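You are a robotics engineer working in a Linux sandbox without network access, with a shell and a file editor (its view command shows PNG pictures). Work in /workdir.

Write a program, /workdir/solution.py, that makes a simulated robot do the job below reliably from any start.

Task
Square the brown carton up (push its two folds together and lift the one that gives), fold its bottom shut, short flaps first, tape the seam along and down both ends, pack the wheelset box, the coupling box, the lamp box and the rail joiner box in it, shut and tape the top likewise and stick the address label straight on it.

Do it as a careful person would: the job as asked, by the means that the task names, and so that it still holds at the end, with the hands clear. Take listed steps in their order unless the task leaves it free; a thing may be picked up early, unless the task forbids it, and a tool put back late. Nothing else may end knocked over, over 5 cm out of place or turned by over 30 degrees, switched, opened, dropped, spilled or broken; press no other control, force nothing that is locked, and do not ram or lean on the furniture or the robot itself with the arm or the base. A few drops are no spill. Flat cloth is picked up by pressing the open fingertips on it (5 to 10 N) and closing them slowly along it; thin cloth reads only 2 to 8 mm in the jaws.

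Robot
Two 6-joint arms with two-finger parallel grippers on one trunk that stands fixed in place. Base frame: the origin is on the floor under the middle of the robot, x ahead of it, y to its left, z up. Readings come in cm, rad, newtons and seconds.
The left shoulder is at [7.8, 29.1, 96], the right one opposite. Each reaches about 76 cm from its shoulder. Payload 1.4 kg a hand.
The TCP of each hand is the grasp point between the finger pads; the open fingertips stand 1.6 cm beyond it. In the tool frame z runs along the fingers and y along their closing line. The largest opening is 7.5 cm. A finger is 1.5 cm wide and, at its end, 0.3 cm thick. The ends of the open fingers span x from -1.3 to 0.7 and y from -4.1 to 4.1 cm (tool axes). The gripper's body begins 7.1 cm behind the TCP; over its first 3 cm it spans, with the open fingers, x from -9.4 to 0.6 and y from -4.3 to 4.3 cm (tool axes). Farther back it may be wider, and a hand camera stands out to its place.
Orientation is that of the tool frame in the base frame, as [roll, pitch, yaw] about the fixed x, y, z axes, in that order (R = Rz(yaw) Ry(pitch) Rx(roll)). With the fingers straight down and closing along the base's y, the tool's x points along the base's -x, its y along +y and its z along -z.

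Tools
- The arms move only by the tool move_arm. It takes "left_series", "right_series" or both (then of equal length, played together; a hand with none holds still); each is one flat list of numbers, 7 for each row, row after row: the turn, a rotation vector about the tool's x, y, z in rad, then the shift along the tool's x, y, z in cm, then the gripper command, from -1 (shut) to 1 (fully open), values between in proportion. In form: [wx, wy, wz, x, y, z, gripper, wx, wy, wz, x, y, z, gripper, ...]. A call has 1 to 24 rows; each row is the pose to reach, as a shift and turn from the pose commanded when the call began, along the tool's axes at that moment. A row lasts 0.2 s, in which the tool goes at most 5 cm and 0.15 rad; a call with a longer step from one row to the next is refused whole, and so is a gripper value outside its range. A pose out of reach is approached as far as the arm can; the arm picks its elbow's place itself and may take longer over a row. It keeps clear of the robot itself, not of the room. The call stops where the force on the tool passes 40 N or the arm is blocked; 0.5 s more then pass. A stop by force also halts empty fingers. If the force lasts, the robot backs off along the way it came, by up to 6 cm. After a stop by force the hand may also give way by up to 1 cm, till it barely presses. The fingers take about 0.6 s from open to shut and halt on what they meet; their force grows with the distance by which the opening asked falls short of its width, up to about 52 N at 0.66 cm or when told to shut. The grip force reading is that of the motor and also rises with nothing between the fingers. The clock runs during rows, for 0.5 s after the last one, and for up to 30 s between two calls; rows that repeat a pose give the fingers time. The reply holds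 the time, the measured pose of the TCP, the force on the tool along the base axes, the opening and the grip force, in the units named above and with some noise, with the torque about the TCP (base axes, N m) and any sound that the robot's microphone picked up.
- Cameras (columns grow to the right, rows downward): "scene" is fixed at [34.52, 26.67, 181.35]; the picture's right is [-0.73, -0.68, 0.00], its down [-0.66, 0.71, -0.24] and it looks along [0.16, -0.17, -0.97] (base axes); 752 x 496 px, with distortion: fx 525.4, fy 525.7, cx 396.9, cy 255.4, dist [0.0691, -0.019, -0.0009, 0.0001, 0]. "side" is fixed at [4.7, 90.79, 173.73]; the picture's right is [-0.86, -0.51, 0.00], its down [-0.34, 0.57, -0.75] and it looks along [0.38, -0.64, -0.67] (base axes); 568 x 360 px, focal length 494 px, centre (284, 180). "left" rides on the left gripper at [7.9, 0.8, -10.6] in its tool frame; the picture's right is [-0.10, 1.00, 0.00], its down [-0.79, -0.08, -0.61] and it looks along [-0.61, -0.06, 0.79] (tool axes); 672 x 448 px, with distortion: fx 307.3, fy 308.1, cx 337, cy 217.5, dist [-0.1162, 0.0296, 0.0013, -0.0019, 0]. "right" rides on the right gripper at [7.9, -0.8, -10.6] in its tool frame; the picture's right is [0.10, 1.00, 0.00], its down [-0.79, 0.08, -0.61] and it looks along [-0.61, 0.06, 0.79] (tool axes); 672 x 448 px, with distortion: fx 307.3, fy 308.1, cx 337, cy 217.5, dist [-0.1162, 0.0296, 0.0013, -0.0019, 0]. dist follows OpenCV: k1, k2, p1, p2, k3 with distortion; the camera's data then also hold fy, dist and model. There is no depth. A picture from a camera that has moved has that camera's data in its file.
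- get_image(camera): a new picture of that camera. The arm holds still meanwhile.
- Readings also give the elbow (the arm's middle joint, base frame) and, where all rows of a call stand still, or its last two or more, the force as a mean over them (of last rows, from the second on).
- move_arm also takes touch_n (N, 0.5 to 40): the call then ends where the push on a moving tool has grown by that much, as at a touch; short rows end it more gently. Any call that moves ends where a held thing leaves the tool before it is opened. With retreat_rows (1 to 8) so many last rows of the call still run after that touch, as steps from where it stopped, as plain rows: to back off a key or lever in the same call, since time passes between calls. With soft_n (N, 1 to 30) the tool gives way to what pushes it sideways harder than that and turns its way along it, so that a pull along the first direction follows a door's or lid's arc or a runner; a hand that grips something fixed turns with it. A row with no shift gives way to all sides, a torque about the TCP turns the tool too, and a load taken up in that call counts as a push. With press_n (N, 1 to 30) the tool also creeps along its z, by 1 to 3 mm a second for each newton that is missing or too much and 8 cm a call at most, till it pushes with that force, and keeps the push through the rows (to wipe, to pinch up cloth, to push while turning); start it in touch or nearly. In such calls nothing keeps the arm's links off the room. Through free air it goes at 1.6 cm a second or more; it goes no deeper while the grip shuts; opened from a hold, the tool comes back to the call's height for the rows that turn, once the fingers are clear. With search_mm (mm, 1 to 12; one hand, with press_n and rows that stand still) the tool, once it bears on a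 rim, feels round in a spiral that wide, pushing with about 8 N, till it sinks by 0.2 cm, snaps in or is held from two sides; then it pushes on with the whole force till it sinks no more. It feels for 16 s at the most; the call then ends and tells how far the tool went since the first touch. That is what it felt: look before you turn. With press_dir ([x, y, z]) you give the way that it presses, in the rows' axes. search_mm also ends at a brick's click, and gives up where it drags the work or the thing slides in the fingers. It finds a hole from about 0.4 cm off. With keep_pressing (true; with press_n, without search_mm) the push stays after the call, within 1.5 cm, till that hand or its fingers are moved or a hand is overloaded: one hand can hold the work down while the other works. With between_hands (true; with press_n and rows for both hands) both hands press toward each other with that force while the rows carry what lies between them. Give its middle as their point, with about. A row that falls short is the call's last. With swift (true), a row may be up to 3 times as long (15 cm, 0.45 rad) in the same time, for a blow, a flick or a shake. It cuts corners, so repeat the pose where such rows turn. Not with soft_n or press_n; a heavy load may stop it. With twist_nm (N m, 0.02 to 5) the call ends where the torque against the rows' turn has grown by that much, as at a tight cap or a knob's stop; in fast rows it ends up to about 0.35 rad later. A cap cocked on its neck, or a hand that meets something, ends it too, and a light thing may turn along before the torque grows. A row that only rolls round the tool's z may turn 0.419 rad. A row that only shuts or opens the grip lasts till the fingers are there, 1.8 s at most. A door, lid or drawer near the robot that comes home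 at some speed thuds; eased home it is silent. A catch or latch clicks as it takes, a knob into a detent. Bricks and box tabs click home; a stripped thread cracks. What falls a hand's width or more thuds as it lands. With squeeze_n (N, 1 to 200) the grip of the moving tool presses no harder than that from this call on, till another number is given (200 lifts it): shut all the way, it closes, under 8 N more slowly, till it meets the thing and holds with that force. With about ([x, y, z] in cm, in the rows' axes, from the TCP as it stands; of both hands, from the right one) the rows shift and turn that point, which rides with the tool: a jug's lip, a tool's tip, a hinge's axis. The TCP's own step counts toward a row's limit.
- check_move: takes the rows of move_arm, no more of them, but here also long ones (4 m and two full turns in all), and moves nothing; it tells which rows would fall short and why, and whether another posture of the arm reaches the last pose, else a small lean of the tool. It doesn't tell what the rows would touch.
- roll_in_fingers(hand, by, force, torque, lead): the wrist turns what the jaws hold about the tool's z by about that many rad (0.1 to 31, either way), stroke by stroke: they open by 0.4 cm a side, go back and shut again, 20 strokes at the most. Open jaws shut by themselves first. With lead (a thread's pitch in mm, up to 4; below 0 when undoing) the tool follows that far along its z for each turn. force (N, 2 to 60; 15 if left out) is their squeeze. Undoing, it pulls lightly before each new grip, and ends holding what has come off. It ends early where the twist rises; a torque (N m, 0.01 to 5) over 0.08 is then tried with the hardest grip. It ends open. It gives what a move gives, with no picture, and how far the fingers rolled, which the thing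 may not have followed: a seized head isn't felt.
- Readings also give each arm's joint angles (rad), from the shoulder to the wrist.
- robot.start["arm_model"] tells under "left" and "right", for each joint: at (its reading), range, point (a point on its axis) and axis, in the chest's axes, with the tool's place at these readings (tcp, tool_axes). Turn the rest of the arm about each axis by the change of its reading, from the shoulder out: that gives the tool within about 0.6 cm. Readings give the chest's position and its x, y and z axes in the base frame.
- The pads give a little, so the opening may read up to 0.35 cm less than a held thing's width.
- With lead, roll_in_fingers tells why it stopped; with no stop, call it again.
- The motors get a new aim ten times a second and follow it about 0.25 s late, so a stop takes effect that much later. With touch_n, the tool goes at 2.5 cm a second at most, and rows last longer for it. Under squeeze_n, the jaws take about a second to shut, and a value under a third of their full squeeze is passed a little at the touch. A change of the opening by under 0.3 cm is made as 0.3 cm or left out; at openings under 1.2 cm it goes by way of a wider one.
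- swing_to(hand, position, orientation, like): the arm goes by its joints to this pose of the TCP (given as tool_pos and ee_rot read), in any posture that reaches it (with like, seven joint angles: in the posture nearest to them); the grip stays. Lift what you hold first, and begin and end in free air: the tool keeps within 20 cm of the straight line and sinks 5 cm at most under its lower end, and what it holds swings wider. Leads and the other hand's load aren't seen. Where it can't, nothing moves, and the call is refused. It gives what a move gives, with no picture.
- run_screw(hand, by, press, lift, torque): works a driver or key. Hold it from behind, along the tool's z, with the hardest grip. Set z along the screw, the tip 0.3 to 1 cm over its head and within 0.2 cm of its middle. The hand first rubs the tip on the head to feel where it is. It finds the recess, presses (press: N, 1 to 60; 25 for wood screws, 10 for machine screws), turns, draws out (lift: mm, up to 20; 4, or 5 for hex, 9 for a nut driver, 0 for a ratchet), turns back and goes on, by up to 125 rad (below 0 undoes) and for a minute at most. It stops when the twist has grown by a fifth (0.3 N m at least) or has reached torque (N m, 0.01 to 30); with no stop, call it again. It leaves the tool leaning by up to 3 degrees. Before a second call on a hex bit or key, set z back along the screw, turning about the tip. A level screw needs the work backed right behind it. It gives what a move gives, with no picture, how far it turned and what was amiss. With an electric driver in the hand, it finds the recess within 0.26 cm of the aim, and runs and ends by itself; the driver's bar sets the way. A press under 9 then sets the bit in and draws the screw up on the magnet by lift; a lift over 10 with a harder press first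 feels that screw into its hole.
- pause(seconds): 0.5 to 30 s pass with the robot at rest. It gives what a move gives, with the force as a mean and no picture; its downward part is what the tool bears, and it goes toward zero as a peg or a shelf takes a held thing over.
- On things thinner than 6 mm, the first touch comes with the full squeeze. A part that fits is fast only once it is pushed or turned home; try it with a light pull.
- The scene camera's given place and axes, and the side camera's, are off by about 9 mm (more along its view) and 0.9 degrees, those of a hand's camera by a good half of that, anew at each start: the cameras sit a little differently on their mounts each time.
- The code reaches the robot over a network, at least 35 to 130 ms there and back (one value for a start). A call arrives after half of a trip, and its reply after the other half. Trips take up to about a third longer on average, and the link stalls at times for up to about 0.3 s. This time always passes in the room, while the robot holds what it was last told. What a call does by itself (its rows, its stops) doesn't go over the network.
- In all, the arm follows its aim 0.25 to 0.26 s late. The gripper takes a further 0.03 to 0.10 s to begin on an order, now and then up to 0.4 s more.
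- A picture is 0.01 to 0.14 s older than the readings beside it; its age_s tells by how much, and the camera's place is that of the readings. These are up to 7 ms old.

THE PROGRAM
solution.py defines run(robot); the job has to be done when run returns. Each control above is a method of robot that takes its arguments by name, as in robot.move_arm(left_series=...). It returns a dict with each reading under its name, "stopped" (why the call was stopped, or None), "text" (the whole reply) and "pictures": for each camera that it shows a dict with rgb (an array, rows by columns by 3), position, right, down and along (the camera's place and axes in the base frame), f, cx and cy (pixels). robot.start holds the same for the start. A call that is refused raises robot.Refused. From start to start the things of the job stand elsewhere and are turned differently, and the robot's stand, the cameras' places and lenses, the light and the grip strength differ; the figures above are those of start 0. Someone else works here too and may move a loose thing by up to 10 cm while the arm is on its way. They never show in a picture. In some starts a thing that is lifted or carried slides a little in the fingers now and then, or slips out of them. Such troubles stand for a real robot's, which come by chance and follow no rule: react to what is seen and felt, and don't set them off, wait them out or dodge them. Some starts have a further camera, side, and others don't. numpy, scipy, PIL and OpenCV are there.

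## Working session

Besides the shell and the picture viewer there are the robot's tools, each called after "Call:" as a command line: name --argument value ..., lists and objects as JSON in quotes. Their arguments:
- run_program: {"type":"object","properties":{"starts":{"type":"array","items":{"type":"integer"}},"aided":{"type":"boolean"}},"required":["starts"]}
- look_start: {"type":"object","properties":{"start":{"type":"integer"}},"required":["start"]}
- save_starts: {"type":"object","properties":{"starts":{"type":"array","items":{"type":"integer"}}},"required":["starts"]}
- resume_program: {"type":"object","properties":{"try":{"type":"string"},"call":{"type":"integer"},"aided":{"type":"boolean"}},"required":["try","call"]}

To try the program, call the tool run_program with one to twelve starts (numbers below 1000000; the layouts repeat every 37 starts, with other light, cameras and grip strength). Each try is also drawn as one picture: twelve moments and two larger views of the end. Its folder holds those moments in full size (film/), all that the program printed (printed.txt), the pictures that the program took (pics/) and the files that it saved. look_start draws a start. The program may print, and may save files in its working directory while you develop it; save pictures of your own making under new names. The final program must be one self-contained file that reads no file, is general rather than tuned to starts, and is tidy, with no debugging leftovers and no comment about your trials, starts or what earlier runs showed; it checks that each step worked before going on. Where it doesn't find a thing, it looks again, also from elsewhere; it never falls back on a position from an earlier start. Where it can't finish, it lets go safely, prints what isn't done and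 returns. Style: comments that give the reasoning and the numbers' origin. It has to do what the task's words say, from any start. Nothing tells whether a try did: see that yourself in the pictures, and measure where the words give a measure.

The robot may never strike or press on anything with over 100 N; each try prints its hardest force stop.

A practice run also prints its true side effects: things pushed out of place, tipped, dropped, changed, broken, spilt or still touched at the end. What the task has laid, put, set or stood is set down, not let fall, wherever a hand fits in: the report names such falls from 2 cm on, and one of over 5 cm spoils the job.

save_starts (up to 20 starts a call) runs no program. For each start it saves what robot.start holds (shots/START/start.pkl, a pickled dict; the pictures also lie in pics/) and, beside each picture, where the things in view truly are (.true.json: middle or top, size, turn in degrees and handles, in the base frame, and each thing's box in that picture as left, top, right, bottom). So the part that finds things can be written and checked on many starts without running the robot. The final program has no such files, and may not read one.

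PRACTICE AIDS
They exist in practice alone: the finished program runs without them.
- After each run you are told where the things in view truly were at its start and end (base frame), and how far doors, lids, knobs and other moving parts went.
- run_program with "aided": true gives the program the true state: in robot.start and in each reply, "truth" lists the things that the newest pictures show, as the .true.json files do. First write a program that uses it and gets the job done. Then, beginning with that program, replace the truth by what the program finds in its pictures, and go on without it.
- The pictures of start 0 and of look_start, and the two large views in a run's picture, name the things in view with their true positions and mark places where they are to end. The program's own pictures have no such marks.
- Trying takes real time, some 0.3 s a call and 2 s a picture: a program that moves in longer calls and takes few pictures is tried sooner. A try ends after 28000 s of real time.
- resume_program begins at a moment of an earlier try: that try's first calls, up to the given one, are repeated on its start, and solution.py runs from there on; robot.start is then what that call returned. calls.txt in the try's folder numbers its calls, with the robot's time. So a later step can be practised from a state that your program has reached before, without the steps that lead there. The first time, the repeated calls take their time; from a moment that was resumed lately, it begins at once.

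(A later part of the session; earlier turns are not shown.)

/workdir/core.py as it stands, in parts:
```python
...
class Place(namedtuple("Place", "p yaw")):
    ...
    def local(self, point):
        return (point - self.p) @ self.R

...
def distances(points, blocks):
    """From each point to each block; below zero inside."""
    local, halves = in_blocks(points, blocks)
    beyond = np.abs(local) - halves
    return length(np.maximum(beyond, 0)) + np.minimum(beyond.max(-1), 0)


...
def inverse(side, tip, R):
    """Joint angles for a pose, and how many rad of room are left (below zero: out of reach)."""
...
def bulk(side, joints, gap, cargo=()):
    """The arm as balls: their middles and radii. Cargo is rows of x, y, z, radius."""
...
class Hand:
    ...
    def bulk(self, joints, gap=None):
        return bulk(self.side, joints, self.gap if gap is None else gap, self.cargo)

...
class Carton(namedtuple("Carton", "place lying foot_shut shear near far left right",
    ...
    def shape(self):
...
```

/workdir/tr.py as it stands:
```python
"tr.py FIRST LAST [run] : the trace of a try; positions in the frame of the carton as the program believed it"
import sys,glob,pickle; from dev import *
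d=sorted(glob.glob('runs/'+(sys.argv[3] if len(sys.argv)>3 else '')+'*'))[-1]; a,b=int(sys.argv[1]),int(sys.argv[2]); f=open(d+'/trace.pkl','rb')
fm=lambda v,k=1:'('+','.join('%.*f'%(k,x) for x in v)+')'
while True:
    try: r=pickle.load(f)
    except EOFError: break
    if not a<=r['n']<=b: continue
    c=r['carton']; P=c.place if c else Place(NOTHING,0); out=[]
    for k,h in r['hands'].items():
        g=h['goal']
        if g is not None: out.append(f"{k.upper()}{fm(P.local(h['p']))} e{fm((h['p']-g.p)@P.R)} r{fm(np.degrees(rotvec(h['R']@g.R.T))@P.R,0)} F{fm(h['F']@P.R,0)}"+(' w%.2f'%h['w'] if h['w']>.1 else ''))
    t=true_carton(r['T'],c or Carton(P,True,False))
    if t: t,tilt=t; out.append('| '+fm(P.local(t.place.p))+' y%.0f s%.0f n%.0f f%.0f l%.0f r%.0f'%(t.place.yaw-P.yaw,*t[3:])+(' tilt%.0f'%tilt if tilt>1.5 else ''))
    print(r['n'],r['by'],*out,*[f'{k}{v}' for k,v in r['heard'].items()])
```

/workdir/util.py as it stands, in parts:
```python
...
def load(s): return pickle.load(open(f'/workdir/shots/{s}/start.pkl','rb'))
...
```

Call:
resume_program --try "072_start31" --call 150 --aided true

```text
start 31: the program ran to its end; ended at 914 s after 298 calls; force stops 0; side effects: none; picture: runs/073_start31/film.png
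truly, at the start (base frame, cm): brown carton middle [48.0, 20.5, 80.2], turned -90.0 degrees; wheelset box middle [45.0, -12.7, 83.1], turned 0.0 degrees; brown carton inside top [44.0, 20.5, 87.6], turned -90.0 degrees; coupling box middle [44.9, -22.1, 82.6], turned 2.0 degrees; lamp box middle [55.3, -12.7, 82.8], turned -2.0 degrees; rail joiner box middle [55.0, -22.1, 82.7], turned -2.0 degrees; address label middle [67.0, -17.5, 88.9], turned -90.0 degrees; spares board middle [56.0, -17.5, 80.7], turned -90.0 degrees; brown carton back bottom flap middle [39.7, 6.0, 81.1], turned to 0.0 degrees (shut 90.0, open 0.0); brown carton right bottom flap middle [40.1, 2.7, 80.4], turned to -0.0 degrees (shut 90.0, open 0.0); brown carton front bottom flap middle [39.7, 20.5, 80.2], turned to 0.0 degrees (shut 90.0, open 0.0); brown carton left bottom flap middle [40.1, 23.8, 80.8], turned to 0.0 degrees (shut 90.0, open 0.0); brown carton back wall middle [48.0, 6.0, 81.1], turned to 178.0 degrees (shut 90.0, open 0.0); label feeder middle [69.6, -17.5, 85.1], turned -90.0 degrees; brown carton right wall middle [48.0, 2.7, 80.4], turned to 2.0 degrees (shut 90.0, open 0.0); brown carton left wall middle [48.0, 23.8, 80.8], turned to 2.0 degrees (shut 90.0, open 0.0)
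truly, at the end (base frame, cm): brown carton middle [35.6, 25.6, 80.2], turned -89.0 degrees; wheelset box middle [33.4, 28.6, 82.3], turned 91.0 degrees; brown carton inside top [31.7, 25.5, 87.6], turned -89.0 degrees; coupling box middle [32.5, 25.5, 86.4], turned 91.0 degrees; lamp box middle [33.2, 21.3, 82.1], turned 92.0 degrees; rail joiner box middle [34.6, 16.5, 82.1], turned 1.0 degrees; address label middle [67.0, -17.5, 88.9], turned -90.0 degrees; brown carton right wall middle [35.9, 15.0, 87.6], turned to 90.6 degrees (shut 90.0, open 0.0); brown carton right top flap middle [41.6, 18.5, 87.6], turned to 63.9 degrees (shut 90.0, open 0.0); red tape gun middle [40.6, 58.6, 82.9], turned 98.0 degrees; brown carton back top flap middle [43.8, 26.0, 95.6], turned to -8.6 degrees (shut 90.0, open 0.0); brown carton left wall middle [35.4, 36.4, 87.6], turned to 90.6 degrees (shut 90.0, open 0.0); brown carton back wall middle [35.6, 25.8, 95.0], turned to 89.4 degrees (shut 90.0, open 0.0); brown carton front top flap middle [43.9, 25.8, 80.3], turned to 1.9 degrees (shut 90.0, open 0.0); brown carton back bottom flap middle [31.1, 25.7, 91.3], turned to 89.9 degrees (shut 90.0, open 0.0); brown carton left bottom flap middle [31.3, 32.6, 87.7], turned to 89.7 degrees (shut 90.0, open 0.0)
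truly, parts that move: brown carton back bottom flap turns from 90 (shut) to 0 (open) degrees: 0 at the start, -2.6 to 90.3 on the way, 89.9 at the end; brown carton right bottom flap turns from 90 (shut) to 0 (open) degrees: -0 at the start, -1.9 to 144.3 on the way, 89.7 at the end; brown carton front bottom flap turns from 90 (shut) to 0 (open) degrees: 0 at the start, -0.5 to 90.3 on the way, 90 at the end; brown carton left bottom flap turns from 90 (shut) to 0 (open) degrees: 0 at the start, -2.2 to 142.2 on the way, 89.7 at the end; brown carton back wall turns from 90 (shut) to 0 (open) degrees: 178 at the start, 84.8 to 178 on the way, 89.4 at the end; brown carton right wall turns from 90 (shut) to 0 (open) degrees: 2 at the start, 2 to 95.2 on the way, 90.6 at the end; brown carton left wall turns from 90 (shut) to 0 (open) degrees: 2 at the start, 2 to 95.2 on the way, 90.6 at the end; brown carton left top flap turns from 90 (shut) to 0 (open) degrees: -0 at the start, -0 to 129.9 on the way, 73.1 at the end
rm leant on something, up to 6 N']
    283 true [45.9 24.5 84.7] -18 s-0 n1 f2 l0 r0 tilt 0 | err [-0.1  0.3] -1
[9] call 284 t582 pack the coupling box
    coupling box [39.7  2.4] 37 err [-0.2 -0.1]
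    coupling box [48.3 -0.4] 38 err [-0.2 -0.2]
   !! 315 ['the left forearm leant on something, up to 16 N']
   !! 316 ['the left forearm leant on something, up to 17 N']
   !! 317 ['the left forearm leant on something, up to 17 N']
   !! 318 ['the left forearm leant on something, up to 13 N']
   !! 319 ['the left forearm leant on something, up to 13 N']
    321 true [45.6 24.6 84.7] -19 s-0 n1 f-0 l0 r0 tilt 0 | err [0.3 0.1] -1
[10] call 322 t659 pack the lamp box
    lamp box [39.6 -3.2] 52 err [-0.1 -0.1]
   !! 347 ['the left forearm leant on something, up to 10 N']
   !! 348 ['the left forearm leant on something, up to 22 N']
   !! 349 ['the left forearm leant on something, up to 23 N']
   !! 350 ['the left forearm leant on something, up to 23 N']
   !! 351 ['the left forearm leant on something, up to 26 N']
   !! 352 ['the left forearm leant on something, up to 25 N']
   !! 353 ['the left forearm leant on something, up to 24 N']
   !! 354 ['the left forearm leant on something, up to 23 N']
    356 true [45.8 24.4 84.7] -18 s-0 n1 f-0 l0 r0 tilt 0 | err [0.3 0.1] -0
[11] call 357 t725 pack the rail joiner box
    rail joiner box [39.3 -3.3] 53 err [-0.1 -0. ]
   !! 383 ['the left forearm leant on something, up to 14 N']
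   !! 384 ['the left forearm leant on something, up to 16 N']
   !! 385 ['the left forearm leant on something, up to 16 N']
    389 true [46.2 24.3 84.7] -19 s-0 n1 f2 l0 r0 tilt 0 | err [-0.1  0.3] -1
[12] call 390 t788 fold the short flaps of the top
    404 true [45.  14.  84.7] -16 s-0 n1 f0 l0 r0 tilt 0 | err [-0.2  0.4] -1
    414 true [45.  14.1 84.7] -16 s-0 n1 f0 l74 r80 tilt 0 | err [0.2 0. ] -1 s+0 l+3 r-15
[13] call 415 t846 fold the long flaps of the top
    434 true [50.1 17.6 84.7] -44 s1 n1 f44 l74 r80 tilt 0 | err [-0.3  0.2] -0 n-1 f-45
   !! 445 ['heard: thud', 'stopped in row 4 (right hand): the held thing left the tool; the commanded pose is now the measured one']
   VISION a move was stopped: stopped in row 4 (right hand): the held thing left the tool;
    445 true [35.6 25.7 87.6] 1 s1 n2 f-9 l74 r64 tilt 90 | err [14.3 -7.9] -45 n+42 f+53
FAILED at call 445 Snag('wrong attitude') ['fold_long_flaps:1478', 'see_carton:69']
true [37.6 25.2 88.6] -13 s-1 n-9 f2 l73 r64 79.2565743542568
end call 448 t 913.6 real 525 s
```

```bash
cd /workdir; head -24 runs/073*/printed.txt | cut -c1-200; python3 tr.py 208 284 | cut -c1-200 | grep -v "feel:485"
```

```text
[6] call 150 t327 tape the bottom
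    178 true [47.  13.8 91.9] -26 s0 n90 f90 l90 r90 tilt 0 | err [0.1 0.4] -0
    215 true [46.7 13.7 91.9] -24 s0 n90 f90 l90 r90 tilt 0 | err [ 6.7 -3.1] -0 n-15 f+0
[7] call 216 t457 turn the carton over
    233 true [45.6 24.8 87.6] -19 s-0 n1 f2 l0 r-0 tilt 0 | err [0.1 0.1] -1
    250 true [45.5 24.7 84.7] -18 s-0 n1 f2 l0 r0 tilt 0 | err [0.  0.3] 1
[8] call 251 t522 pack the wheelset box
    wheelset box [39.4  2.2] 37 err [-0.1 -0.1]
   !! 278 ['the left forearm leant on something, up to 7 N']
   !! 279 ['the left forearm leant on something, up to 7 N']
   !! 280 ['the left forearm leant on something, up to 6 N']
   !! 281 ['the left forearm leant on something, up to 6 N']
    283 true [45.9 24.5 84.7] -18 s-0 n1 f2 l0 r0 tilt 0 | err [-0.1  0.3] -1
[9] call 284 t582 pack the coupling box
    coupling box [39.7  2.4] 37 err [-0.2 -0.1]
    coupling box [48.3 -0.4] 38 err [-0.2 -0.2]
   !! 315 ['the left forearm leant on something, up to 16 N']
   !! 316 ['the left forearm leant on something, up to 17 N']
   !! 317 ['the left forearm leant on something, up to 17 N']
   !! 318 ['the left forearm leant on something, up to 13 N']
   !! 319 ['the left forearm leant on something, up to 13 N']
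    321 true [45.6 24.6 84.7] -19 s-0 n1 f-0 l0 r0 tilt 0 | err [0.3 0.1] -1
[10] call 322 t659 pack the lamp box
    lamp box [39.6 -3.2] 52 err [-0.1 -0.1]
208 travel:500 L(-21.1,34.2,-5.9) e(0.1,0.2,0.4) r(1,-0,0) F(3,2,-3) w2.19 | (-0.2,-0.5,0.0) y2 s0 n90 f90 l90 r90
209 lay_gun_down:1163 L(-21.2,34.2,-10.6) e(0.1,0.3,0.3) r(1,-0,0) F(-0,0,-4) w2.19 | (-0.2,-0.5,0.0) y2 s0 n90 f90 l90 r90
210 lay_gun_down:1165 L(-21.2,34.0,-11.3) e(0.1,0.1,0.1) r(0,-1,0) F(1,-0,1) w2.19 | (-0.2,-0.5,0.0) y2 s0 n90 f90 l90 r90
211 let_gun_go:1119 L(-21.2,34.0,-11.3) e(0.0,0.0,0.1) r(0,-1,0) F(0,-0,-0) w7.47 | (-0.2,-0.5,0.0) y2 s0 n90 f90 l90 r90
212 let_gun_go:1120 L(-21.4,33.9,-5.5) e(-0.1,-0.1,-0.2) r(-0,-0,0) F(1,0,-0) w7.47 | (-0.2,-0.5,0.0) y2 s0 n90 f90 l90 r90
213 travel:500 L(-34.3,28.9,8.1) e(-0.1,0.1,-0.1) r(-0,0,-0) F(1,1,1) w7.47 | (-0.2,-0.5,0.0) y2 s0 n90 f90 l90 r90
214 travel:500 R(14.1,-70.1,8.0) e(0.2,0.0,-0.2) r(0,-0,0) F(1,-1,1) | (-0.2,-0.5,0.1) y2 s0 n90 f90 l90 r90
217 travel:500 L(-3.8,14.5,-1.2) e(-0.2,0.1,-0.1) r(0,0,-0) F(-0,-1,-0) | (-0.0,0.0,0.0) y-0 s0 n90 f90 l90 r90
218 travel:500 R(-3.3,-13.8,-1.1) e(0.0,0.1,-0.0) r(-0,-0,-0) F(-1,-1,1) | (-0.0,-0.0,0.1) y-0 s0 n90 f90 l90 r90
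220 feel:481 L(-3.7,12.4,-1.2) e(-0.1,0.1,-0.1) r(-0,-0,-0) F(1,2,0) R(-3.4,-11.9,-1.0) e(-0.1,-0.1,0.1) r(0,-0,0) F(-0,-1,1) | (-0.0,-0.0,0.1) y-0 s0 n90 f90 l90 r90
226 feel:488 L(-3.6,11.5,-1.2) e(-0.0,0.2,-0.1) r(1,0,0) F(-0,5,0) R(-3.3,-10.7,-1.0) e(-0.0,0.1,0.1) r(0,-0,0) F(-0,-5,-0) | (-0.2,0.3,0.0) y1 s0 n90 f90 l90 r90
227 carry:1357 L(-9.1,20.0,4.5) e(0.0,0.0,0.0) r(0,0,-0) F(-0,2,-1) R(-8.0,-2.1,4.1) e(0.0,-0.1,-0.3) r(-1,-0,-0) F(0,-4,-1) | (-8.6,8.6,-0.9) y6 s-0 n90 f90 l90 r90 tilt110
229 carry:1360 L(-7.4,20.8,-0.1) e(-0.1,0.0,0.0) r(0,-0,0) F(-1,3,1) R(-6.3,-1.3,-0.1) e(-0.2,-0.0,0.1) r(0,-0,0) F(-1,-6,1) | (-5.6,9.7,-4.3) y5 s-0 n90 f90 l90 r90 tilt90
230 carry:1361 L(-7.4,24.3,-0.1) e(-0.0,-0.0,0.0) r(0,0,-0) F(-0,-3,-0) R(-6.0,-4.8,-0.4) e(0.0,-0.1,-0.2) r(-0,0,-0) F(1,1,-0) | (-5.5,9.7,-4.3) y5 s-0 n90 f90 l90 r90 tilt90
231 travel:500 L(-26.1,21.8,12.5) e(-0.0,-0.0,0.1) r(-0,0,-0) F(1,1,1) | (0.6,0.1,0.0) y3 s-0 n1 f2 l0 r-0
232 travel:500 R(15.2,-80.1,12.4) e(0.1,0.1,0.0) r(0,-0,0) F(1,-0,1) | (0.6,0.1,-0.0) y3 s-0 n1 f2 l0 r-0
234 travel:500 L(-3.2,14.5,-0.1) e(-0.3,0.1,-0.1) r(0,0,0) F(-0,-1,1) | (-0.0,-0.1,-0.0) y1 s-0 n1 f2 l0 r-0
235 travel:500 R(-2.6,-14.1,0.1) e(0.1,-0.1,0.1) r(-0,-0,-0) F(-0,-1,0) | (-0.0,-0.1,-0.0) y1 s-0 n1 f2 l0 r-0
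237 feel:481 L(-3.2,12.5,-0.1) e(-0.2,0.2,-0.1) r(0,1,-0) F(0,3,-0) R(-2.6,-11.9,0.2) e(0.1,-0.0,0.2) r(0,-0,0) F(-2,-3,1) | (-0.0,-0.1,-0.0) y1 s-0 n1 f2 l0 r-0
243 feel:488 L(-3.0,11.5,-0.3) e(-0.0,0.3,-0.3) r(1,-0,-0) F(1,7,-0) R(-2.7,-10.6,0.3) e(0.0,0.1,0.3) r(0,-0,-0) F(1,-4,1) | (-0.2,0.2,-0.0) y1 s-0 n1 f2 l0 r-0
244 carry:1357 L(-1.8,10.5,3.8) e(-0.2,0.1,-0.2) r(0,0,-0) F(0,4,-0) R(-2.3,-11.7,3.6) e(0.0,-0.1,-0.4) r(-1,-0,-0) F(1,-2,-1) | (-0.1,-0.8,1.1) y1 s-0 n1 f2 l0 r-0 tilt45
246 carry:1360 L(0.1,11.2,0.9) e(-0.1,0.1,0.2) r(-0,-0,0) F(-1,4,0) R(-0.5,-10.9,0.6) e(-0.1,-0.0,-0.1) r(-0,0,0) F(-0,-6,2) | (-0.1,-0.1,-2.9) y1 s-0 n1 f2 l0 r-0 tilt90
247 carry:1361 L(0.2,14.5,0.8) e(-0.2,0.0,0.2) r(-0,-0,-0) F(1,1,-0) R(-0.5,-14.4,0.5) e(0.1,-0.0,-0.1) r(-0,0,-0) F(-1,2,-1) | (-0.1,-0.2,-2.9) y1 s0 n2 f1 l0 r-0 tilt90
248 travel:500 L(-26.1,21.9,15.1) e(0.0,0.1,-0.1) r(-0,-0,-0) F(1,1,0) | (0.6,-0.1,-0.0) y4 s-0 n1 f2 l0 r-0
249 travel:500 R(15.3,-80.1,15.1) e(0.2,0.0,-0.1) r(0,-0,0) F(1,-0,1) | (0.6,-0.1,-0.1) y4 s-0 n1 f2 l0 r-0
252 travel:500 R(10.5,-36.1,3.3) e(-0.3,0.3,0.0) r(0,-0,-0) F(1,1,0) w6.82 | (0.1,-0.3,-0.1) y-1 s-0 n1 f0 l0 r-0
254 grasp_box:1647 R(10.7,-36.4,-1.2) e(-0.0,0.0,0.1) r(0,-0,-0) F(-1,-1,2) w6.82 | (0.1,-0.3,-0.1) y-1 s-0 n1 f0 l0 r-0
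255 grasp_box:1648 R(10.7,-36.4,-1.3) e(-0.0,0.0,-0.1) r(0,0,-0) F(-2,-1,-0) w3.93 | (0.1,-0.3,-0.1) y-1 s-0 n1 f0 l0 r-0
256 hand_over:1679 R(10.7,-36.4,3.1) e(-0.0,-0.0,-0.1) r(-0,0,-0) F(1,2,-0) w3.93 | (0.1,-0.3,-0.1) y-1 s-0 n1 f0 l0 r-0
257 travel:500 R(0.8,-23.0,0.8) e(0.0,-0.2,-0.0) r(-0,-0,-0) F(-1,-2,-2) w3.93 | (0.1,-0.3,-0.0) y-1 s-0 n1 f2 l0 r-0
258 feel:481 R(0.8,-22.9,-1.8) e(0.0,-0.1,0.1) r(-0,-0,-0) F(-0,-0,-0) w3.93 | (0.1,-0.3,-0.0) y-1 s-0 n0 f2 l0 r-0
262 feel:488 R(0.8,-23.0,-2.6) e(0.0,-0.2,0.1) r(-0,0,-0) F(0,1,6) w3.93 | (0.1,-0.3,-0.0) y-1 s-0 n0 f2 l0 r-0
263 set_box_down:1660 R(0.7,-23.0,-2.8) e(-0.1,-0.2,-0.1) r(-1,0,0) F(0,0,-0) w6.02 | (0.1,-0.3,-0.0) y-1 s-0 n0 f2 l0 r-0
264 hand_over:1687 R(0.8,-23.0,1.7) e(0.0,-0.2,-0.1) r(-0,-0,0) F(0,-0,-0) w6.02 | (0.1,-0.3,-0.0) y-1 s-0 n1 f2 l0 r-0
265 travel:500 R(8.2,-81.4,15.1) e(0.1,-0.2,-0.1) r(-0,-0,-0) F(1,-1,1) w6.02 | (0.1,-0.3,-0.0) y-1 s-0 n1 f2 l0 r0
268 travel:500 L(1.6,-22.6,2.5) e(-0.2,-0.1,0.1) r(-0,0,-0) F(2,-1,-0) w6.63 | (0.1,-0.3,-0.0) y-1 s-0 n1 f2 l0 r-0
270 grasp_box:1647 L(1.6,-22.5,-2.2) e(-0.2,-0.0,-0.0) r(-0,0,0) F(-0,-0,1) w6.63 | (0.1,-0.3,-0.0) y-1 s-0 n1 f2 l0 r-0
271 grasp_box:1648 L(1.6,-22.4,-2.2) e(-0.2,0.1,-0.1) r(-0,0,-0) F(-0,-0,0) w3.91 | (0.1,-0.3,-0.0) y-1 s-0 n1 f2 l0 r-0
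272 put_in:1697 L(1.5,-22.4,2.1) e(-0.2,0.1,-0.2) r(0,0,-0) F(-1,1,-1) w3.91 | (0.1,-0.3,-0.0) y-1 s-0 n1 f2 l0 r-0
273 travel:500 L(1.9,6.3,16.2) e(-0.1,0.1,-0.3) r(-0,0,-0) F(3,-0,1) w3.91 | (0.1,-0.3,-0.1) y-1 s-0 n1 f2 l0 r-0
275 put_in:1709 L(2.5,6.3,2.1) e(-0.3,0.1,0.0) r(-0,0,-0) F(1,-1,0) w3.91 | (0.1,-0.3,-0.0) y-1 s-0 n1 f2 l0 r0
276 feel:481 L(2.6,6.3,-0.7) e(-0.2,0.1,0.0) r(-0,0,-0) F(1,1,0) w3.91 | (0.1,-0.3,-0.0) y-1 s-0 n1 f2 l0 r0
279 feel:488 L(3.2,6.1,-1.1) e(0.4,-0.1,-0.1) r(-1,-1,-0) F(-2,0,1) w3.91 | (0.2,-0.3,0.1) y-1 s-0 n1 f2 l0 r0
280 set_box_down:1660 L(3.1,6.0,-1.1) e(0.3,-0.2,-0.1) r(-1,-1,-0) F(-0,0,2) w5.21 | (0.6,-0.3,-0.0) y-0 s-0 n1 f4 l0 r0
281 put_in:1711 L(2.0,6.3,16.2) e(-0.0,0.1,-0.3) r(0,0,-0) F(0,-1,0) w5.22 | (0.6,-0.3,-0.1) y-0 s-0 n1 f2 l0 r-0
282 travel:500 L(-24.9,23.8,15.3) e(-0.2,0.1,0.0) r(0,0,-0) F(-0,-1,-1) w5.22 | (0.6,-0.3,-0.1) y-0 s-0 n1 f2 l0 r-0
```

View /workdir/runs/073_start31/film.png

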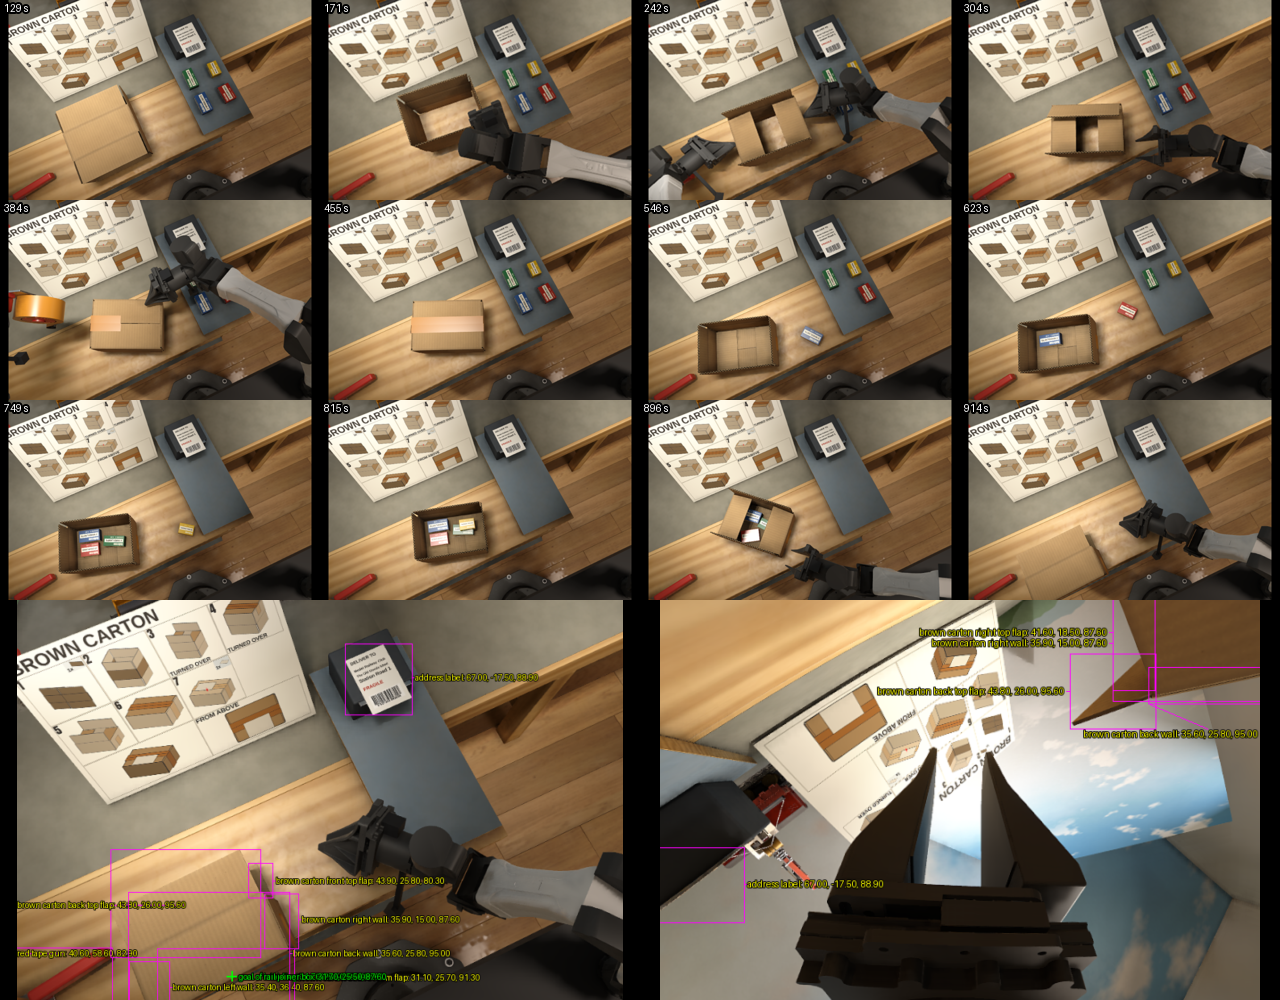

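```bash
cd /workdir; python3 tr.py 306 321 | cut -c1-200 ; python3 tr.py 344 356 | cut -c1-200; python3 tr.py 380 446 | cut -c1-220 | grep -v "feel:485"
```

```text
307 travel:500 L(10.9,-22.0,1.4) e(-0.2,0.0,0.1) r(-0,-0,-0) F(-3,3,-1) w6.82 | (0.2,-0.2,-0.0) y1 s-0 n0 f2 l0 r-0
309 grasp_box:1647 L(10.8,-22.0,-3.2) e(-0.2,-0.0,0.0) r(-0,0,-0) F(-2,1,-0) w6.82 | (0.2,-0.2,-0.0) y1 s-0 n0 f2 l0 r-0
310 grasp_box:1648 L(10.9,-22.0,-3.1) e(-0.2,-0.0,0.0) r(-0,0,-0) F(-2,0,-1) w4.12 | (0.2,-0.2,-0.0) y1 s-0 n0 f2 l0 r-0
311 put_in:1697 L(10.8,-21.9,1.1) e(-0.2,0.1,-0.2) r(0,0,-0) F(1,-0,-1) w4.12 | (0.2,-0.2,-0.0) y1 s-0 n0 f2 l0 r-0
312 travel:500 L(2.0,6.3,15.4) e(-0.0,0.1,-0.1) r(0,0,-0) F(-1,0,-2) w4.12 | (0.2,-0.2,-0.1) y1 s-0 n1 f2 l0 r-0
314 put_in:1709 L(-2.9,6.2,1.1) e(-0.1,-0.0,0.1) r(-0,-0,0) F(0,0,1) w4.12 | (0.1,-0.3,-0.0) y0 s-0 n1 f2 l0 r0
315 feel:481 L(-0.4,6.5,-0.6) e(2.4,0.3,1.1) r(1,-7,0) F(-1,1,5) w4.12 | (0.4,-0.3,0.3) y0 s-0 n1 f-1 l0 r0 tilt3
316 feel:485 L(-0.2,6.6,-0.7) e(2.6,0.4,1.4) r(1,-7,0) F(-1,1,7) w4.12 | (0.4,-0.3,0.4) y0 s-0 n1 f-2 l0 r0 tilt3
317 feel:488 L(-0.3,6.4,-0.5) e(2.5,0.2,0.6) r(0,-7,0) F(-0,1,3) w4.12 | (0.4,-0.3,0.3) y0 s-0 n1 f-2 l0 r0 tilt3
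318 set_box_down:1660 L(-0.5,6.3,-0.5) e(2.3,0.1,0.6) r(-0,-6,0) F(-1,1,3) w5.42 | (0.4,-0.3,0.3) y0 s-0 n1 f-2 l0 r0 tilt3
319 put_in:1711 L(1.9,6.3,15.5) e(-0.1,0.1,-0.0) r(0,0,-0) F(-2,1,-1) w5.42 | (-0.1,-0.3,-0.1) y-0 s-0 n1 f-0 l0 r-0
320 travel:500 L(-25.6,23.5,15.2) e(-0.2,0.2,-0.0) r(-0,0,-0) F(-0,1,2) w5.42 | (-0.1,-0.3,-0.1) y-0 s-0 n1 f-0 l0 r-0
345 travel:500 L(1.8,-6.1,15.9) e(-0.2,0.1,-0.0) r(0,-0,-0) F(1,1,0) w3.53 | (-0.2,-0.3,-0.1) y1 s-0 n1 f-0 l0 r-0
347 put_in:1709 L(-2.0,-5.9,1.6) e(0.8,0.3,0.2) r(1,-2,-0) F(2,-0,2) w3.53 | (-0.2,-0.2,0.1) y1 s-0 n1 f-0 l0 r-0
348 feel:481 L(0.8,-5.0,-0.8) e(3.6,1.2,0.5) r(4,-9,-0) F(1,-2,5) w3.53 | (0.4,-0.2,0.9) y1 s-0 n1 f-0 l0 r-0 tilt7
349 feel:485 L(1.1,-4.9,-1.1) e(3.9,1.3,0.6) r(4,-10,-0) F(1,-1,5) w3.53 | (0.4,-0.2,1.0) y1 s-0 n1 f-0 l0 r-0 tilt7
350 feel:485 L(1.2,-4.8,-1.5) e(4.0,1.4,0.6) r(4,-11,-0) F(2,-1,5) w3.53 | (0.5,-0.1,1.0) y1 s-0 n1 f-0 l0 r-0 tilt8
351 feel:485 L(1.3,-4.8,-1.7) e(4.1,1.4,0.8) r(4,-11,-0) F(2,-2,9) w3.53 | (0.5,-0.2,1.0) y2 s-0 n1 f-0 l0 r-0 tilt8
352 feel:488 L(1.3,-4.8,-1.7) e(4.1,1.4,0.4) r(4,-11,-0) F(2,-1,7) w3.53 | (0.6,-0.2,1.0) y2 s-0 n1 f-0 l0 r-0 tilt8
353 set_box_down:1660 L(1.4,-4.6,-1.8) e(4.2,1.6,0.3) r(5,-11,-1) F(0,-1,5) w4.83 | (0.6,-0.2,1.1) y2 s-0 n1 f-0 l0 r-0 tilt8
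354 put_in:1711 L(1.9,-5.9,15.9) e(-0.1,0.3,-0.0) r(0,0,-0) F(3,1,1) w4.83 | (-0.0,-0.3,-0.1) y2 s-0 n1 f-0 l0 r-0
355 travel:500 L(-26.2,22.7,15.1) e(-0.0,0.0,-0.1) r(-0,-0,-0) F(0,2,1) w4.83 | (-0.0,-0.3,-0.0) y2 s-0 n1 f-0 l0 r0
380 travel:500 L(1.9,-6.1,15.7) e(-0.1,0.1,-0.0) r(1,-0,-0) F(-1,-1,-0) w3.55 | (-0.2,-0.2,-0.1) y0 s-0 n1 f-0 l0 r-0
382 put_in:1709 L(2.6,-5.9,1.2) e(-0.2,0.3,-0.0) r(0,0,-0) F(-1,0,-1) w3.55 | (-0.2,-0.2,-0.0) y0 s-0 n1 f-0 l0 r-0
383 feel:481 L(3.0,-6.3,0.2) e(0.2,-0.1,1.6) r(-1,-1,-0) F(-4,3,13) w3.57 | (-0.2,-0.3,-0.0) y0 s-0 n1 f-0 l0 r-0
385 feel:488 L(3.2,-6.3,0.3) e(0.4,-0.1,0.7) r(-1,-1,0) F(-1,2,8) w3.57 | (-0.2,-0.3,-0.0) y0 s-0 n1 f-0 l0 r-0
386 set_box_down:1660 L(3.3,-6.4,0.5) e(0.5,-0.2,0.9) r(-2,-2,1) F(-1,0,1) w4.77 | (0.3,-0.2,-0.0) y-1 s-0 n1 f4 l0 r-0
387 put_in:1711 L(1.8,-6.1,15.7) e(-0.2,0.1,-0.1) r(0,0,0) F(3,1,1) w4.77 | (0.3,-0.2,-0.1) y-1 s-0 n1 f2 l0 r-0
388 travel:500 L(-25.5,23.9,15.4) e(0.0,0.1,0.2) r(-0,-0,-0) F(0,2,1) w4.77 | (0.3,-0.2,-0.0) y-1 s-0 n1 f2 l0 r0
391 travel:500 L(0.1,14.5,-0.1) e(-0.4,0.1,-0.1) r(0,0,0) F(-0,2,-1) w1.18 | (0.2,-0.2,-0.0) y1 s-0 n1 f2 l0 r0
392 travel:500 R(0.6,-14.2,-0.1) e(-0.0,-0.2,-0.1) r(0,-0,0) F(-0,-0,1) | (0.2,-0.2,-0.0) y1 s-0 n0 f0 l0 r-0
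394 feel:481 L(0.2,12.4,-0.1) e(-0.3,0.1,-0.1) r(0,0,-0) F(1,1,1) R(0.7,-12.0,0.1) e(0.0,-0.2,0.1) r(0,-0,0) F(0,-2,-0) | (0.2,-0.2,-0.0) y1 s-0 n0 f0 l0 r-0
399 feel:488 L(0.3,11.3,-0.0) e(-0.1,0.1,-0.0) r(-0,0,-0) F(-1,4,0) R(0.8,-10.8,0.2) e(0.1,0.1,0.2) r(0,-0,0) F(0,-6,0) | (0.2,0.1,-0.0) y1 s-0 n0 f0 l0 r-0
400 carry:1357 L(2.4,0.9,-0.1) e(-0.5,0.0,-0.1) r(-1,0,-0) F(1,7,-1) R(3.4,-21.2,-0.1) e(0.3,-0.0,-0.1) r(-0,-0,-0) F(1,-4,-1) | (2.5,-10.3,-0.0) y3 s-0 n1 f0 l0 r-0
401 carry:1361 L(2.7,4.5,0.0) e(-0.2,0.1,0.0) r(0,0,-0) F(-1,-2,1) R(3.2,-24.8,-0.3) e(0.1,-0.1,-0.3) r(-0,0,-0) F(1,1,-2) | (2.4,-10.4,-0.0) y3 s-0 n1 f0 l0 r-0
402 travel:500 L(-28.5,33.7,15.1) e(0.1,0.2,-0.1) r(-0,-0,0) F(-1,1,-0) | (0.0,-0.0,-0.0) y3 s-0 n1 f2 l0 r-0
403 travel:500 R(7.6,-70.3,14.9) e(0.0,0.1,-0.3) r(0,0,0) F(-1,1,-1) | (0.0,-0.0,-0.1) y3 s-0 n1 f0 l0 r0
405 travel:500 L(-0.3,14.3,8.9) e(-0.1,0.2,-0.1) r(0,0,0) F(-0,-1,0) | (0.3,-0.3,-0.1) y1 s-0 n1 f2 l0 r-0
406 travel:500 R(0.0,-14.2,9.1) e(0.2,-0.1,0.0) r(-0,-0,-0) F(0,-1,0) | (0.3,-0.3,-0.1) y1 s-0 n1 f2 l0 r-0
409 fold_short_flaps:1464 L(-0.3,6.4,1.1) e(-0.0,0.3,0.3) r(0,-0,0) F(-3,-3,9) R(0.0,-4.9,2.4) e(0.3,1.2,1.5) r(4,-0,-0) F(-3,-1,18) | (0.3,-0.2,-0.0) y1 s-0 n1 f0 l130 r112
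411 fold_short_flaps:1466 L(-0.4,11.2,10.8) e(-0.2,0.2,-0.1) r(0,0,0) F(-2,-2,-1) R(-0.1,-11.0,10.6) e(0.1,-0.1,-0.2) r(-0,-0,-0) F(2,3,0) | (0.3,-0.2,-0.1) y1 s-0 n1 f-0 l74 r65
412 travel:500 L(-27.0,34.4,15.1) e(0.0,0.1,-0.1) r(-0,-0,-0) F(-1,-1,-1) | (0.3,-0.2,-0.1) y1 s-0 n1 f-0 l74 r65
413 travel:500 R(5.3,-70.9,15.0) e(0.1,0.0,-0.3) r(0,-0,0) F(1,1,1) | (0.3,-0.2,-0.1) y1 s-0 n1 f0 l74 r80
416 travel:500 L(-3.8,-0.1,14.1) e(-0.1,-0.1,0.2) r(-0,-0,0) F(0,0,0) w3.00 | (-0.2,-0.1,-0.1) y1 s-0 n1 f-0 l74 r65
417 travel:500 R(7.7,-13.6,9.2) e(0.3,0.0,-0.0) r(0,0,-0) F(-1,-0,2) w4.52 | (-0.2,-0.1,-0.1) y1 s-0 n1 f-0 l74 r65
419 roll_flap:1510 L(-2.2,0.1,4.0) e(-0.0,0.1,0.1) r(-0,0,0) F(1,0,1) w3.00 | (-0.2,-0.1,-0.1) y1 s-0 n1 f-0 l74 r65
420 roll_flap:1511 L(-2.3,0.1,4.1) e(-0.1,0.1,0.2) r(-0,-0,-0) F(-1,1,8) w5.83 | (-0.2,0.0,-0.1) y0 s-0 n1 f-0 l72 r63
421 roll_flap:1512 L(-2.3,0.0,6.9) e(-0.0,0.0,0.1) r(-0,-0,-0) F(-1,0,1) w7.47 | (-0.2,0.2,-0.1) y-0 s-0 n1 f-0 l66 r57
422 roll_flap:1513 L(-2.4,-0.1,5.1) e(-0.2,-0.1,1.4) r(-1,-1,-0) F(-10,4,31) w6.78 | (-0.2,0.2,-0.1) y-0 s-0 n1 f-0 l74 r64
423 roll_flap:1514 R(7.6,-7.7,9.3) e(0.1,-0.1,0.1) r(0,-0,0) F(-2,-1,1) w4.52 | (-0.2,0.2,-0.1) y-0 s-0 n1 f-0 l74 r64
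424 grip_card:1415 R(7.3,-7.7,9.3) e(-0.1,-0.1,0.1) r(0,-0,1) F(-1,-3,2) w0.27 | (-0.2,0.2,-0.1) y-0 s-0 n1 f-3 l74 r64
425 roll_flap:1518 R(6.3,-7.4,9.3) e(0.5,0.2,1.4) r(3,4,-2) F(9,-5,13) w0.55 | (-0.1,0.2,-0.0) y-1 s1 n1 f8 l74 r64
426 roll_flap:1521 R(5.3,-8.4,10.5) e(2.2,-0.8,5.5) r(14,1,-6) F(15,-6,20) w3.63 | (0.2,-0.1,0.2) y-4 s1 n1 f9 l74 r65 tilt2
427 roll_flap:1523 L(-3.8,0.4,13.6) e(-0.2,0.4,-0.2) r(1,0,-0) F(-0,0,-1) w7.47 | (0.6,5.5,5.2) y-2 s1 n1 f8 l74 r64 tilt27
428 roll_flap:1524 R(4.1,-8.1,11.1) e(1.2,-0.5,6.7) r(16,-1,-3) F(3,-5,27) w2.60 | (2.7,4.7,4.2) y-13 s1 n1 f8 l75 r64 tilt22
429 roll_flap:1525 R(5.6,-6.6,12.4) e(1.3,1.0,4.5) r(9,-3,-3) F(2,1,7) w1.08 | (4.1,5.2,2.3) y-18 s1 n1 f8 l75 r64 tilt12
430 roll_flap:1528 R(4.4,-7.6,8.3) e(0.2,-0.0,0.4) r(1,-0,-1) F(1,-1,0) w2.49 | (3.7,4.8,-0.1) y-27 s1 n1 f3 l74 r64
431 roll_flap:1529 R(4.3,-13.8,7.6) e(0.1,-0.2,-0.3) r(-0,0,-0) F(1,2,-1) w2.49 | (3.7,4.8,-0.1) y-27 s1 n1 f3 l74 r64
432 travel:500 L(-27.6,34.6,15.2) e(-0.1,0.2,-0.1) r(-0,0,-0) F(1,1,2) w7.47 | (3.7,4.8,-0.1) y-27 s1 n1 f3 l74 r64
433 travel:500 R(4.6,-70.9,15.1) e(0.0,-0.1,-0.1) r(-0,0,0) F(1,-0,0) w2.49 | (3.6,4.8,-0.1) y-27 s1 n1 f44 l74 r80
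435 travel:500 R(-7.2,-13.9,9.0) e(0.2,-0.3,-0.2) r(-0,-0,-0) F(1,1,-2) w4.48 | (0.3,0.1,-0.0) y0 s1 n1 f3 l74 r64
437 roll_flap:1514 R(-7.2,-7.7,9.2) e(0.2,-0.1,0.0) r(0,0,-0) F(1,-1,0) w4.48 | (0.3,0.1,-0.1) y0 s1 n1 f3 l74 r64
438 grip_card:1415 R(-7.2,-7.7,9.2) e(0.1,-0.1,-0.0) r(0,-0,-0) F(-0,1,1) w0.27 | (0.6,-0.1,-0.1) y-1 s1 n2 f3 l74 r64
439 roll_flap:1518 R(-4.7,-6.8,10.5) e(1.1,0.8,2.6) r(6,-6,-1) F(-2,-4,11) w0.30 | (2.2,1.0,1.4) y-4 s-1 n8 f3 l74 r65 tilt7
440 roll_flap:1521 R(-0.8,-6.8,13.6) e(2.3,0.8,8.6) r(19,-2,-6) F(4,2,12) w0.29 | (-2.4,4.7,7.1) y-7 s-1 n8 f3 l75 r66 tilt64
441 roll_flap:1524 R(-1.2,-7.2,10.9) e(1.7,0.4,6.5) r(13,3,-4) F(3,2,11) w0.27 | (-7.3,3.3,4.8) y-6 s1 n2 f-4 l73 r64 tilt90
442 roll_flap:1525 R(-3.3,-6.4,13.8) e(0.9,1.2,5.9) r(11,5,-3) F(4,-1,11) w0.27 | (-8.2,3.7,4.8) y-5 s-1 n-32 f2 l73 r64 tilt84
443 roll_flap:1528 R(-3.7,-6.8,11.0) e(0.5,0.8,3.1) r(6,2,-2) F(2,0,5) w2.53 | (-7.8,3.5,2.8) y-15 s1 n2 f-12 l73 r64 tilt90
444 roll_flap:1529 R(-4.4,-13.1,10.4) e(-0.2,0.5,2.5) r(5,2,0) F(-1,1,3) w2.55 | (-9.6,-0.8,6.5) y-8 s-1 n-17 f2 l73 r64 tilt90
445 travel:500 R(5.1,-13.9,7.5) e(-30.4,52.9,-7.7) r(57,-16,59) F(0,-0,-1) w2.47 | (-15.7,-4.2,2.8) y45 s1 n2 f-9 l74 r64 tilt90 thud1
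```

```bash
cd /workdir; cat > t_pk.py <<'E'
import sys,glob,pickle; from dev import *
d=sorted(glob.glob('runs/073*'))[-1]; f=open(d+'/trace.pkl','rb')
while True:
    try: r=pickle.load(f)
    except EOFError: break
    if r['n'] in (276,277,278,279,314,315,317,346,347,348,351,382,383,384):
        h=r['hands']['l']; c=r['carton']; P=c.place
        q,room=inverse(1,h['tip'],h['R']); m,rad=bulk(1,q,h['w'])
        loc=P.local(m); bl=c.shape().blocks
        D=distances(loc,bl)-rad[:,None]; 
        k=np.argsort(D.min(1))[:3]
        print(r['n'],'q',np.degrees(q).round(),'F',h['F']@P.R)
        print('    closest',[(int(i),loc[i].round(1).tolist(),int(D[i].argmin()),round(D[i].min(),1)) for i in k], 'n',len(m))
        print('    links',loc[-8:].round(1).tolist())
E
python3 t_pk.py
```

```text
276 q [ 15.  34.  97.  41. 115. -93.] F [1.5 0.6 0.1]
    closest [(88, [6.3, -5.2, 14.7], 3, np.float64(-1.2)), (52, [6.4, -5.9, 3.8], 2, np.float64(0.8)), (46, [6.2, -1.4, 5.8], 3, np.float64(1.1))] n 90
    links [[-18.4, -6.2, 37.5], [-13.8, -6.0, 33.5], [-9.3, -5.8, 29.4], [-4.7, -5.6, 25.3], [-0.1, -5.4, 21.3], [0.9, -5.4, 13.9], [6.3, -5.2, 14.7], [5.3, -5.2, 18.3]]
277 q [ 15.  34.  98.  39. 115. -93.] F [-0.2 -0.3  1.3]
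    closest [(88, [6.4, -5.1, 14.5], 3, np.float64(-1.4)), (52, [6.7, -5.9, 3.6], 2, np.float64(0.6)), (46, [6.4, -1.4, 5.7], 3, np.float64(0.8))] n 90
    links [[-18.3, -6.1, 37.5], [-13.8, -6.0, 33.3], [-9.2, -5.8, 29.2], [-4.7, -5.6, 25.1], [-0.2, -5.4, 21.0], [1.0, -5.4, 13.7], [6.4, -5.1, 14.5], [5.3, -5.2, 18.1]]
278 q [ 15.  35.  98.  38. 115. -93.] F [-1.8  0.3  1.4]
    closest [(88, [6.6, -5.3, 14.5], 3, np.float64(-1.5)), (52, [7.0, -6.0, 3.5], 2, np.float64(0.2)), (46, [6.7, -1.5, 5.6], 3, np.float64(0.5))] n 90
    links [[-18.2, -6.2, 37.4], [-13.6, -6.0, 33.2], [-9.1, -5.9, 29.1], [-4.6, -5.7, 24.9], [-0.1, -5.5, 20.8], [1.2, -5.5, 13.5], [6.6, -5.3, 14.5], [5.4, -5.3, 18.0]]
279 q [ 15.  34.  98.  39. 113. -93.] F [-1.5  0.5  0.7]
    closest [(88, [6.5, -5.1, 14.5], 3, np.float64(-1.4)), (52, [6.8, -6.1, 3.6], 2, np.float64(0.4)), (46, [6.5, -1.5, 5.6], 3, np.float64(0.7))] n 90
    links [[-18.2, -6.1, 37.4], [-13.7, -5.9, 33.3], [-9.2, -5.8, 29.2], [-4.7, -5.6, 25.1], [-0.1, -5.4, 21.0], [1.0, -5.3, 13.7], [6.5, -5.1, 14.5], [5.4, -5.1, 18.1]]
314 q [ 15.  32.  96.  57. 115. -94.] F [0.4 0.1 1.3]
    closest [(88, [4.3, -5.2, 15.2], 3, np.float64(0.3)), (48, [-6.7, -6.0, 5.6], 1, np.float64(0.5)), (42, [-6.5, -1.5, 7.6], 1, np.float64(0.8))] n 90
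    links [[-19.7, -6.5, 38.3], [-14.9, -6.2, 34.5], [-10.1, -6.0, 30.7], [-5.3, -5.7, 26.9], [-0.5, -5.4, 23.1], [-1.2, -5.5, 15.7], [4.3, -5.2, 15.2], [4.2, -5.2, 19.0]]
315 q [ 15.  34.  98.  47. 116. -94.] F [-1.5  0.9  5.1]
    closest [(88, [5.1, -5.0, 14.1], 3, np.float64(-1.1)), (87, [-0.3, -5.3, 14.0], 7, np.float64(1.5)), (89, [4.6, -5.1, 17.8], 3, np.float64(2.3))] n 90
    links [[-18.8, -6.4, 37.7], [-14.2, -6.2, 33.6], [-9.7, -5.9, 29.5], [-5.1, -5.6, 25.4], [-0.5, -5.4, 21.4], [-0.3, -5.3, 14.0], [5.1, -5.0, 14.1], [4.6, -5.1, 17.8]]
317 q [ 15.  34.  98.  47. 115. -93.] F [-0.1  1.5  3.2]
    closest [(88, [5.2, -5.1, 14.2], 3, np.float64(-1.1)), (87, [-0.3, -5.4, 14.0], 7, np.float64(1.5)), (89, [4.6, -5.1, 17.9], 3, np.float64(2.4))] n 90
    links [[-18.8, -6.5, 37.7], [-14.2, -6.2, 33.6], [-9.7, -5.9, 29.6], [-5.1, -5.7, 25.5], [-0.5, -5.4, 21.4], [-0.3, -5.4, 14.0], [5.2, -5.1, 14.2], [4.6, -5.1, 17.9]]
347 q [-0. 40. 83. 71. 69. 68.] F [ 1.6 -0.3  2.4]
    closest [(88, [4.2, 7.5, 15.1], 3, np.float64(0.3)), (52, [-5.9, 6.3, 6.0], 1, np.float64(1.3)), (46, [-5.8, 1.7, 8.1], 1, np.float64(1.5))] n 90
    links [[-18.7, -1.0, 36.7], [-13.8, 0.8, 33.4], [-8.9, 2.6, 30.1], [-4.1, 4.4, 26.9], [0.8, 6.2, 23.6], [-0.8, 5.6, 16.4], [4.2, 7.5, 15.1], [4.6, 7.6, 18.9]]
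348 q [-0. 41. 84. 60. 69. 68.] F [ 0.8 -2.2  5.3]
    closest [(88, [5.3, 7.7, 14.1], 3, np.float64(-1.3)), (87, [0.2, 5.8, 14.6], 5, np.float64(1.4)), (60, [-2.2, -10.6, 13.5], 7, np.float64(2.0))] n 90
    links [[-18.0, -0.8, 36.1], [-13.3, 0.9, 32.6], [-8.6, 2.6, 29.0], [-3.9, 4.3, 25.5], [0.8, 6.0, 21.9], [0.2, 5.8, 14.6], [5.3, 7.7, 14.1], [5.2, 7.6, 17.8]]
351 q [-0. 41. 85. 57. 69. 68.] F [ 1.6 -1.7  8.6]
    closest [(88, [5.4, 7.7, 13.3], 3, np.float64(-1.9)), (60, [-2.0, -10.6, 12.4], 7, np.float64(0.9)), (87, [0.3, 5.8, 13.7], 5, np.float64(1.0))] n 90
    links [[-17.6, -0.7, 35.8], [-13.0, 0.9, 32.1], [-8.4, 2.6, 28.5], [-3.8, 4.3, 24.8], [0.8, 6.0, 21.1], [0.3, 5.8, 13.7], [5.4, 7.7, 13.3], [5.2, 7.6, 17.1]]
382 q [ 0. 40. 83. 59. 65. 70.] F [-1.2  0.  -0.8]
    closest [(88, [6.2, 7.3, 15.7], 3, np.float64(-0.2)), (48, [6.5, 6.2, 5.7], 3, np.float64(0.8)), (42, [6.2, 1.7, 7.7], 3, np.float64(1.0))] n 90
    links [[-18.5, -0.5, 36.5], [-13.6, 1.1, 33.2], [-8.7, 2.6, 29.8], [-3.8, 4.2, 26.5], [1.1, 5.7, 23.2], [0.9, 5.7, 15.8], [6.2, 7.3, 15.7], [5.8, 7.2, 19.4]]
383 q [ 0. 41. 84. 55. 63. 70.] F [-4.2  2.7 12.7]
    closest [(88, [6.2, 7.4, 14.3], 3, np.float64(-1.5)), (48, [6.8, 6.0, 4.3], 2, np.float64(0.5)), (42, [6.5, 1.5, 6.5], 3, np.float64(0.8))] n 90
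    links [[-17.9, -0.2, 36.0], [-13.2, 1.3, 32.4], [-8.4, 2.8, 28.9], [-3.7, 4.3, 25.3], [1.1, 5.8, 21.8], [1.0, 5.8, 14.4], [6.2, 7.4, 14.3], [5.8, 7.3, 18.0]]
384 q [ 0. 41. 85. 55. 62. 70.] F [-4.9  1.2 13.8]
    closest [(88, [6.2, 7.4, 14.1], 3, np.float64(-1.7)), (48, [6.8, 6.0, 4.2], 2, np.float64(0.4)), (42, [6.5, 1.5, 6.4], 3, np.float64(0.8))] n 90
    links [[-17.9, -0.2, 36.0], [-13.2, 1.3, 32.4], [-8.5, 2.8, 28.8], [-3.7, 4.3, 25.2], [1.0, 5.8, 21.6], [0.9, 5.8, 14.2], [6.2, 7.4, 14.1], [5.7, 7.3, 17.8]]
```

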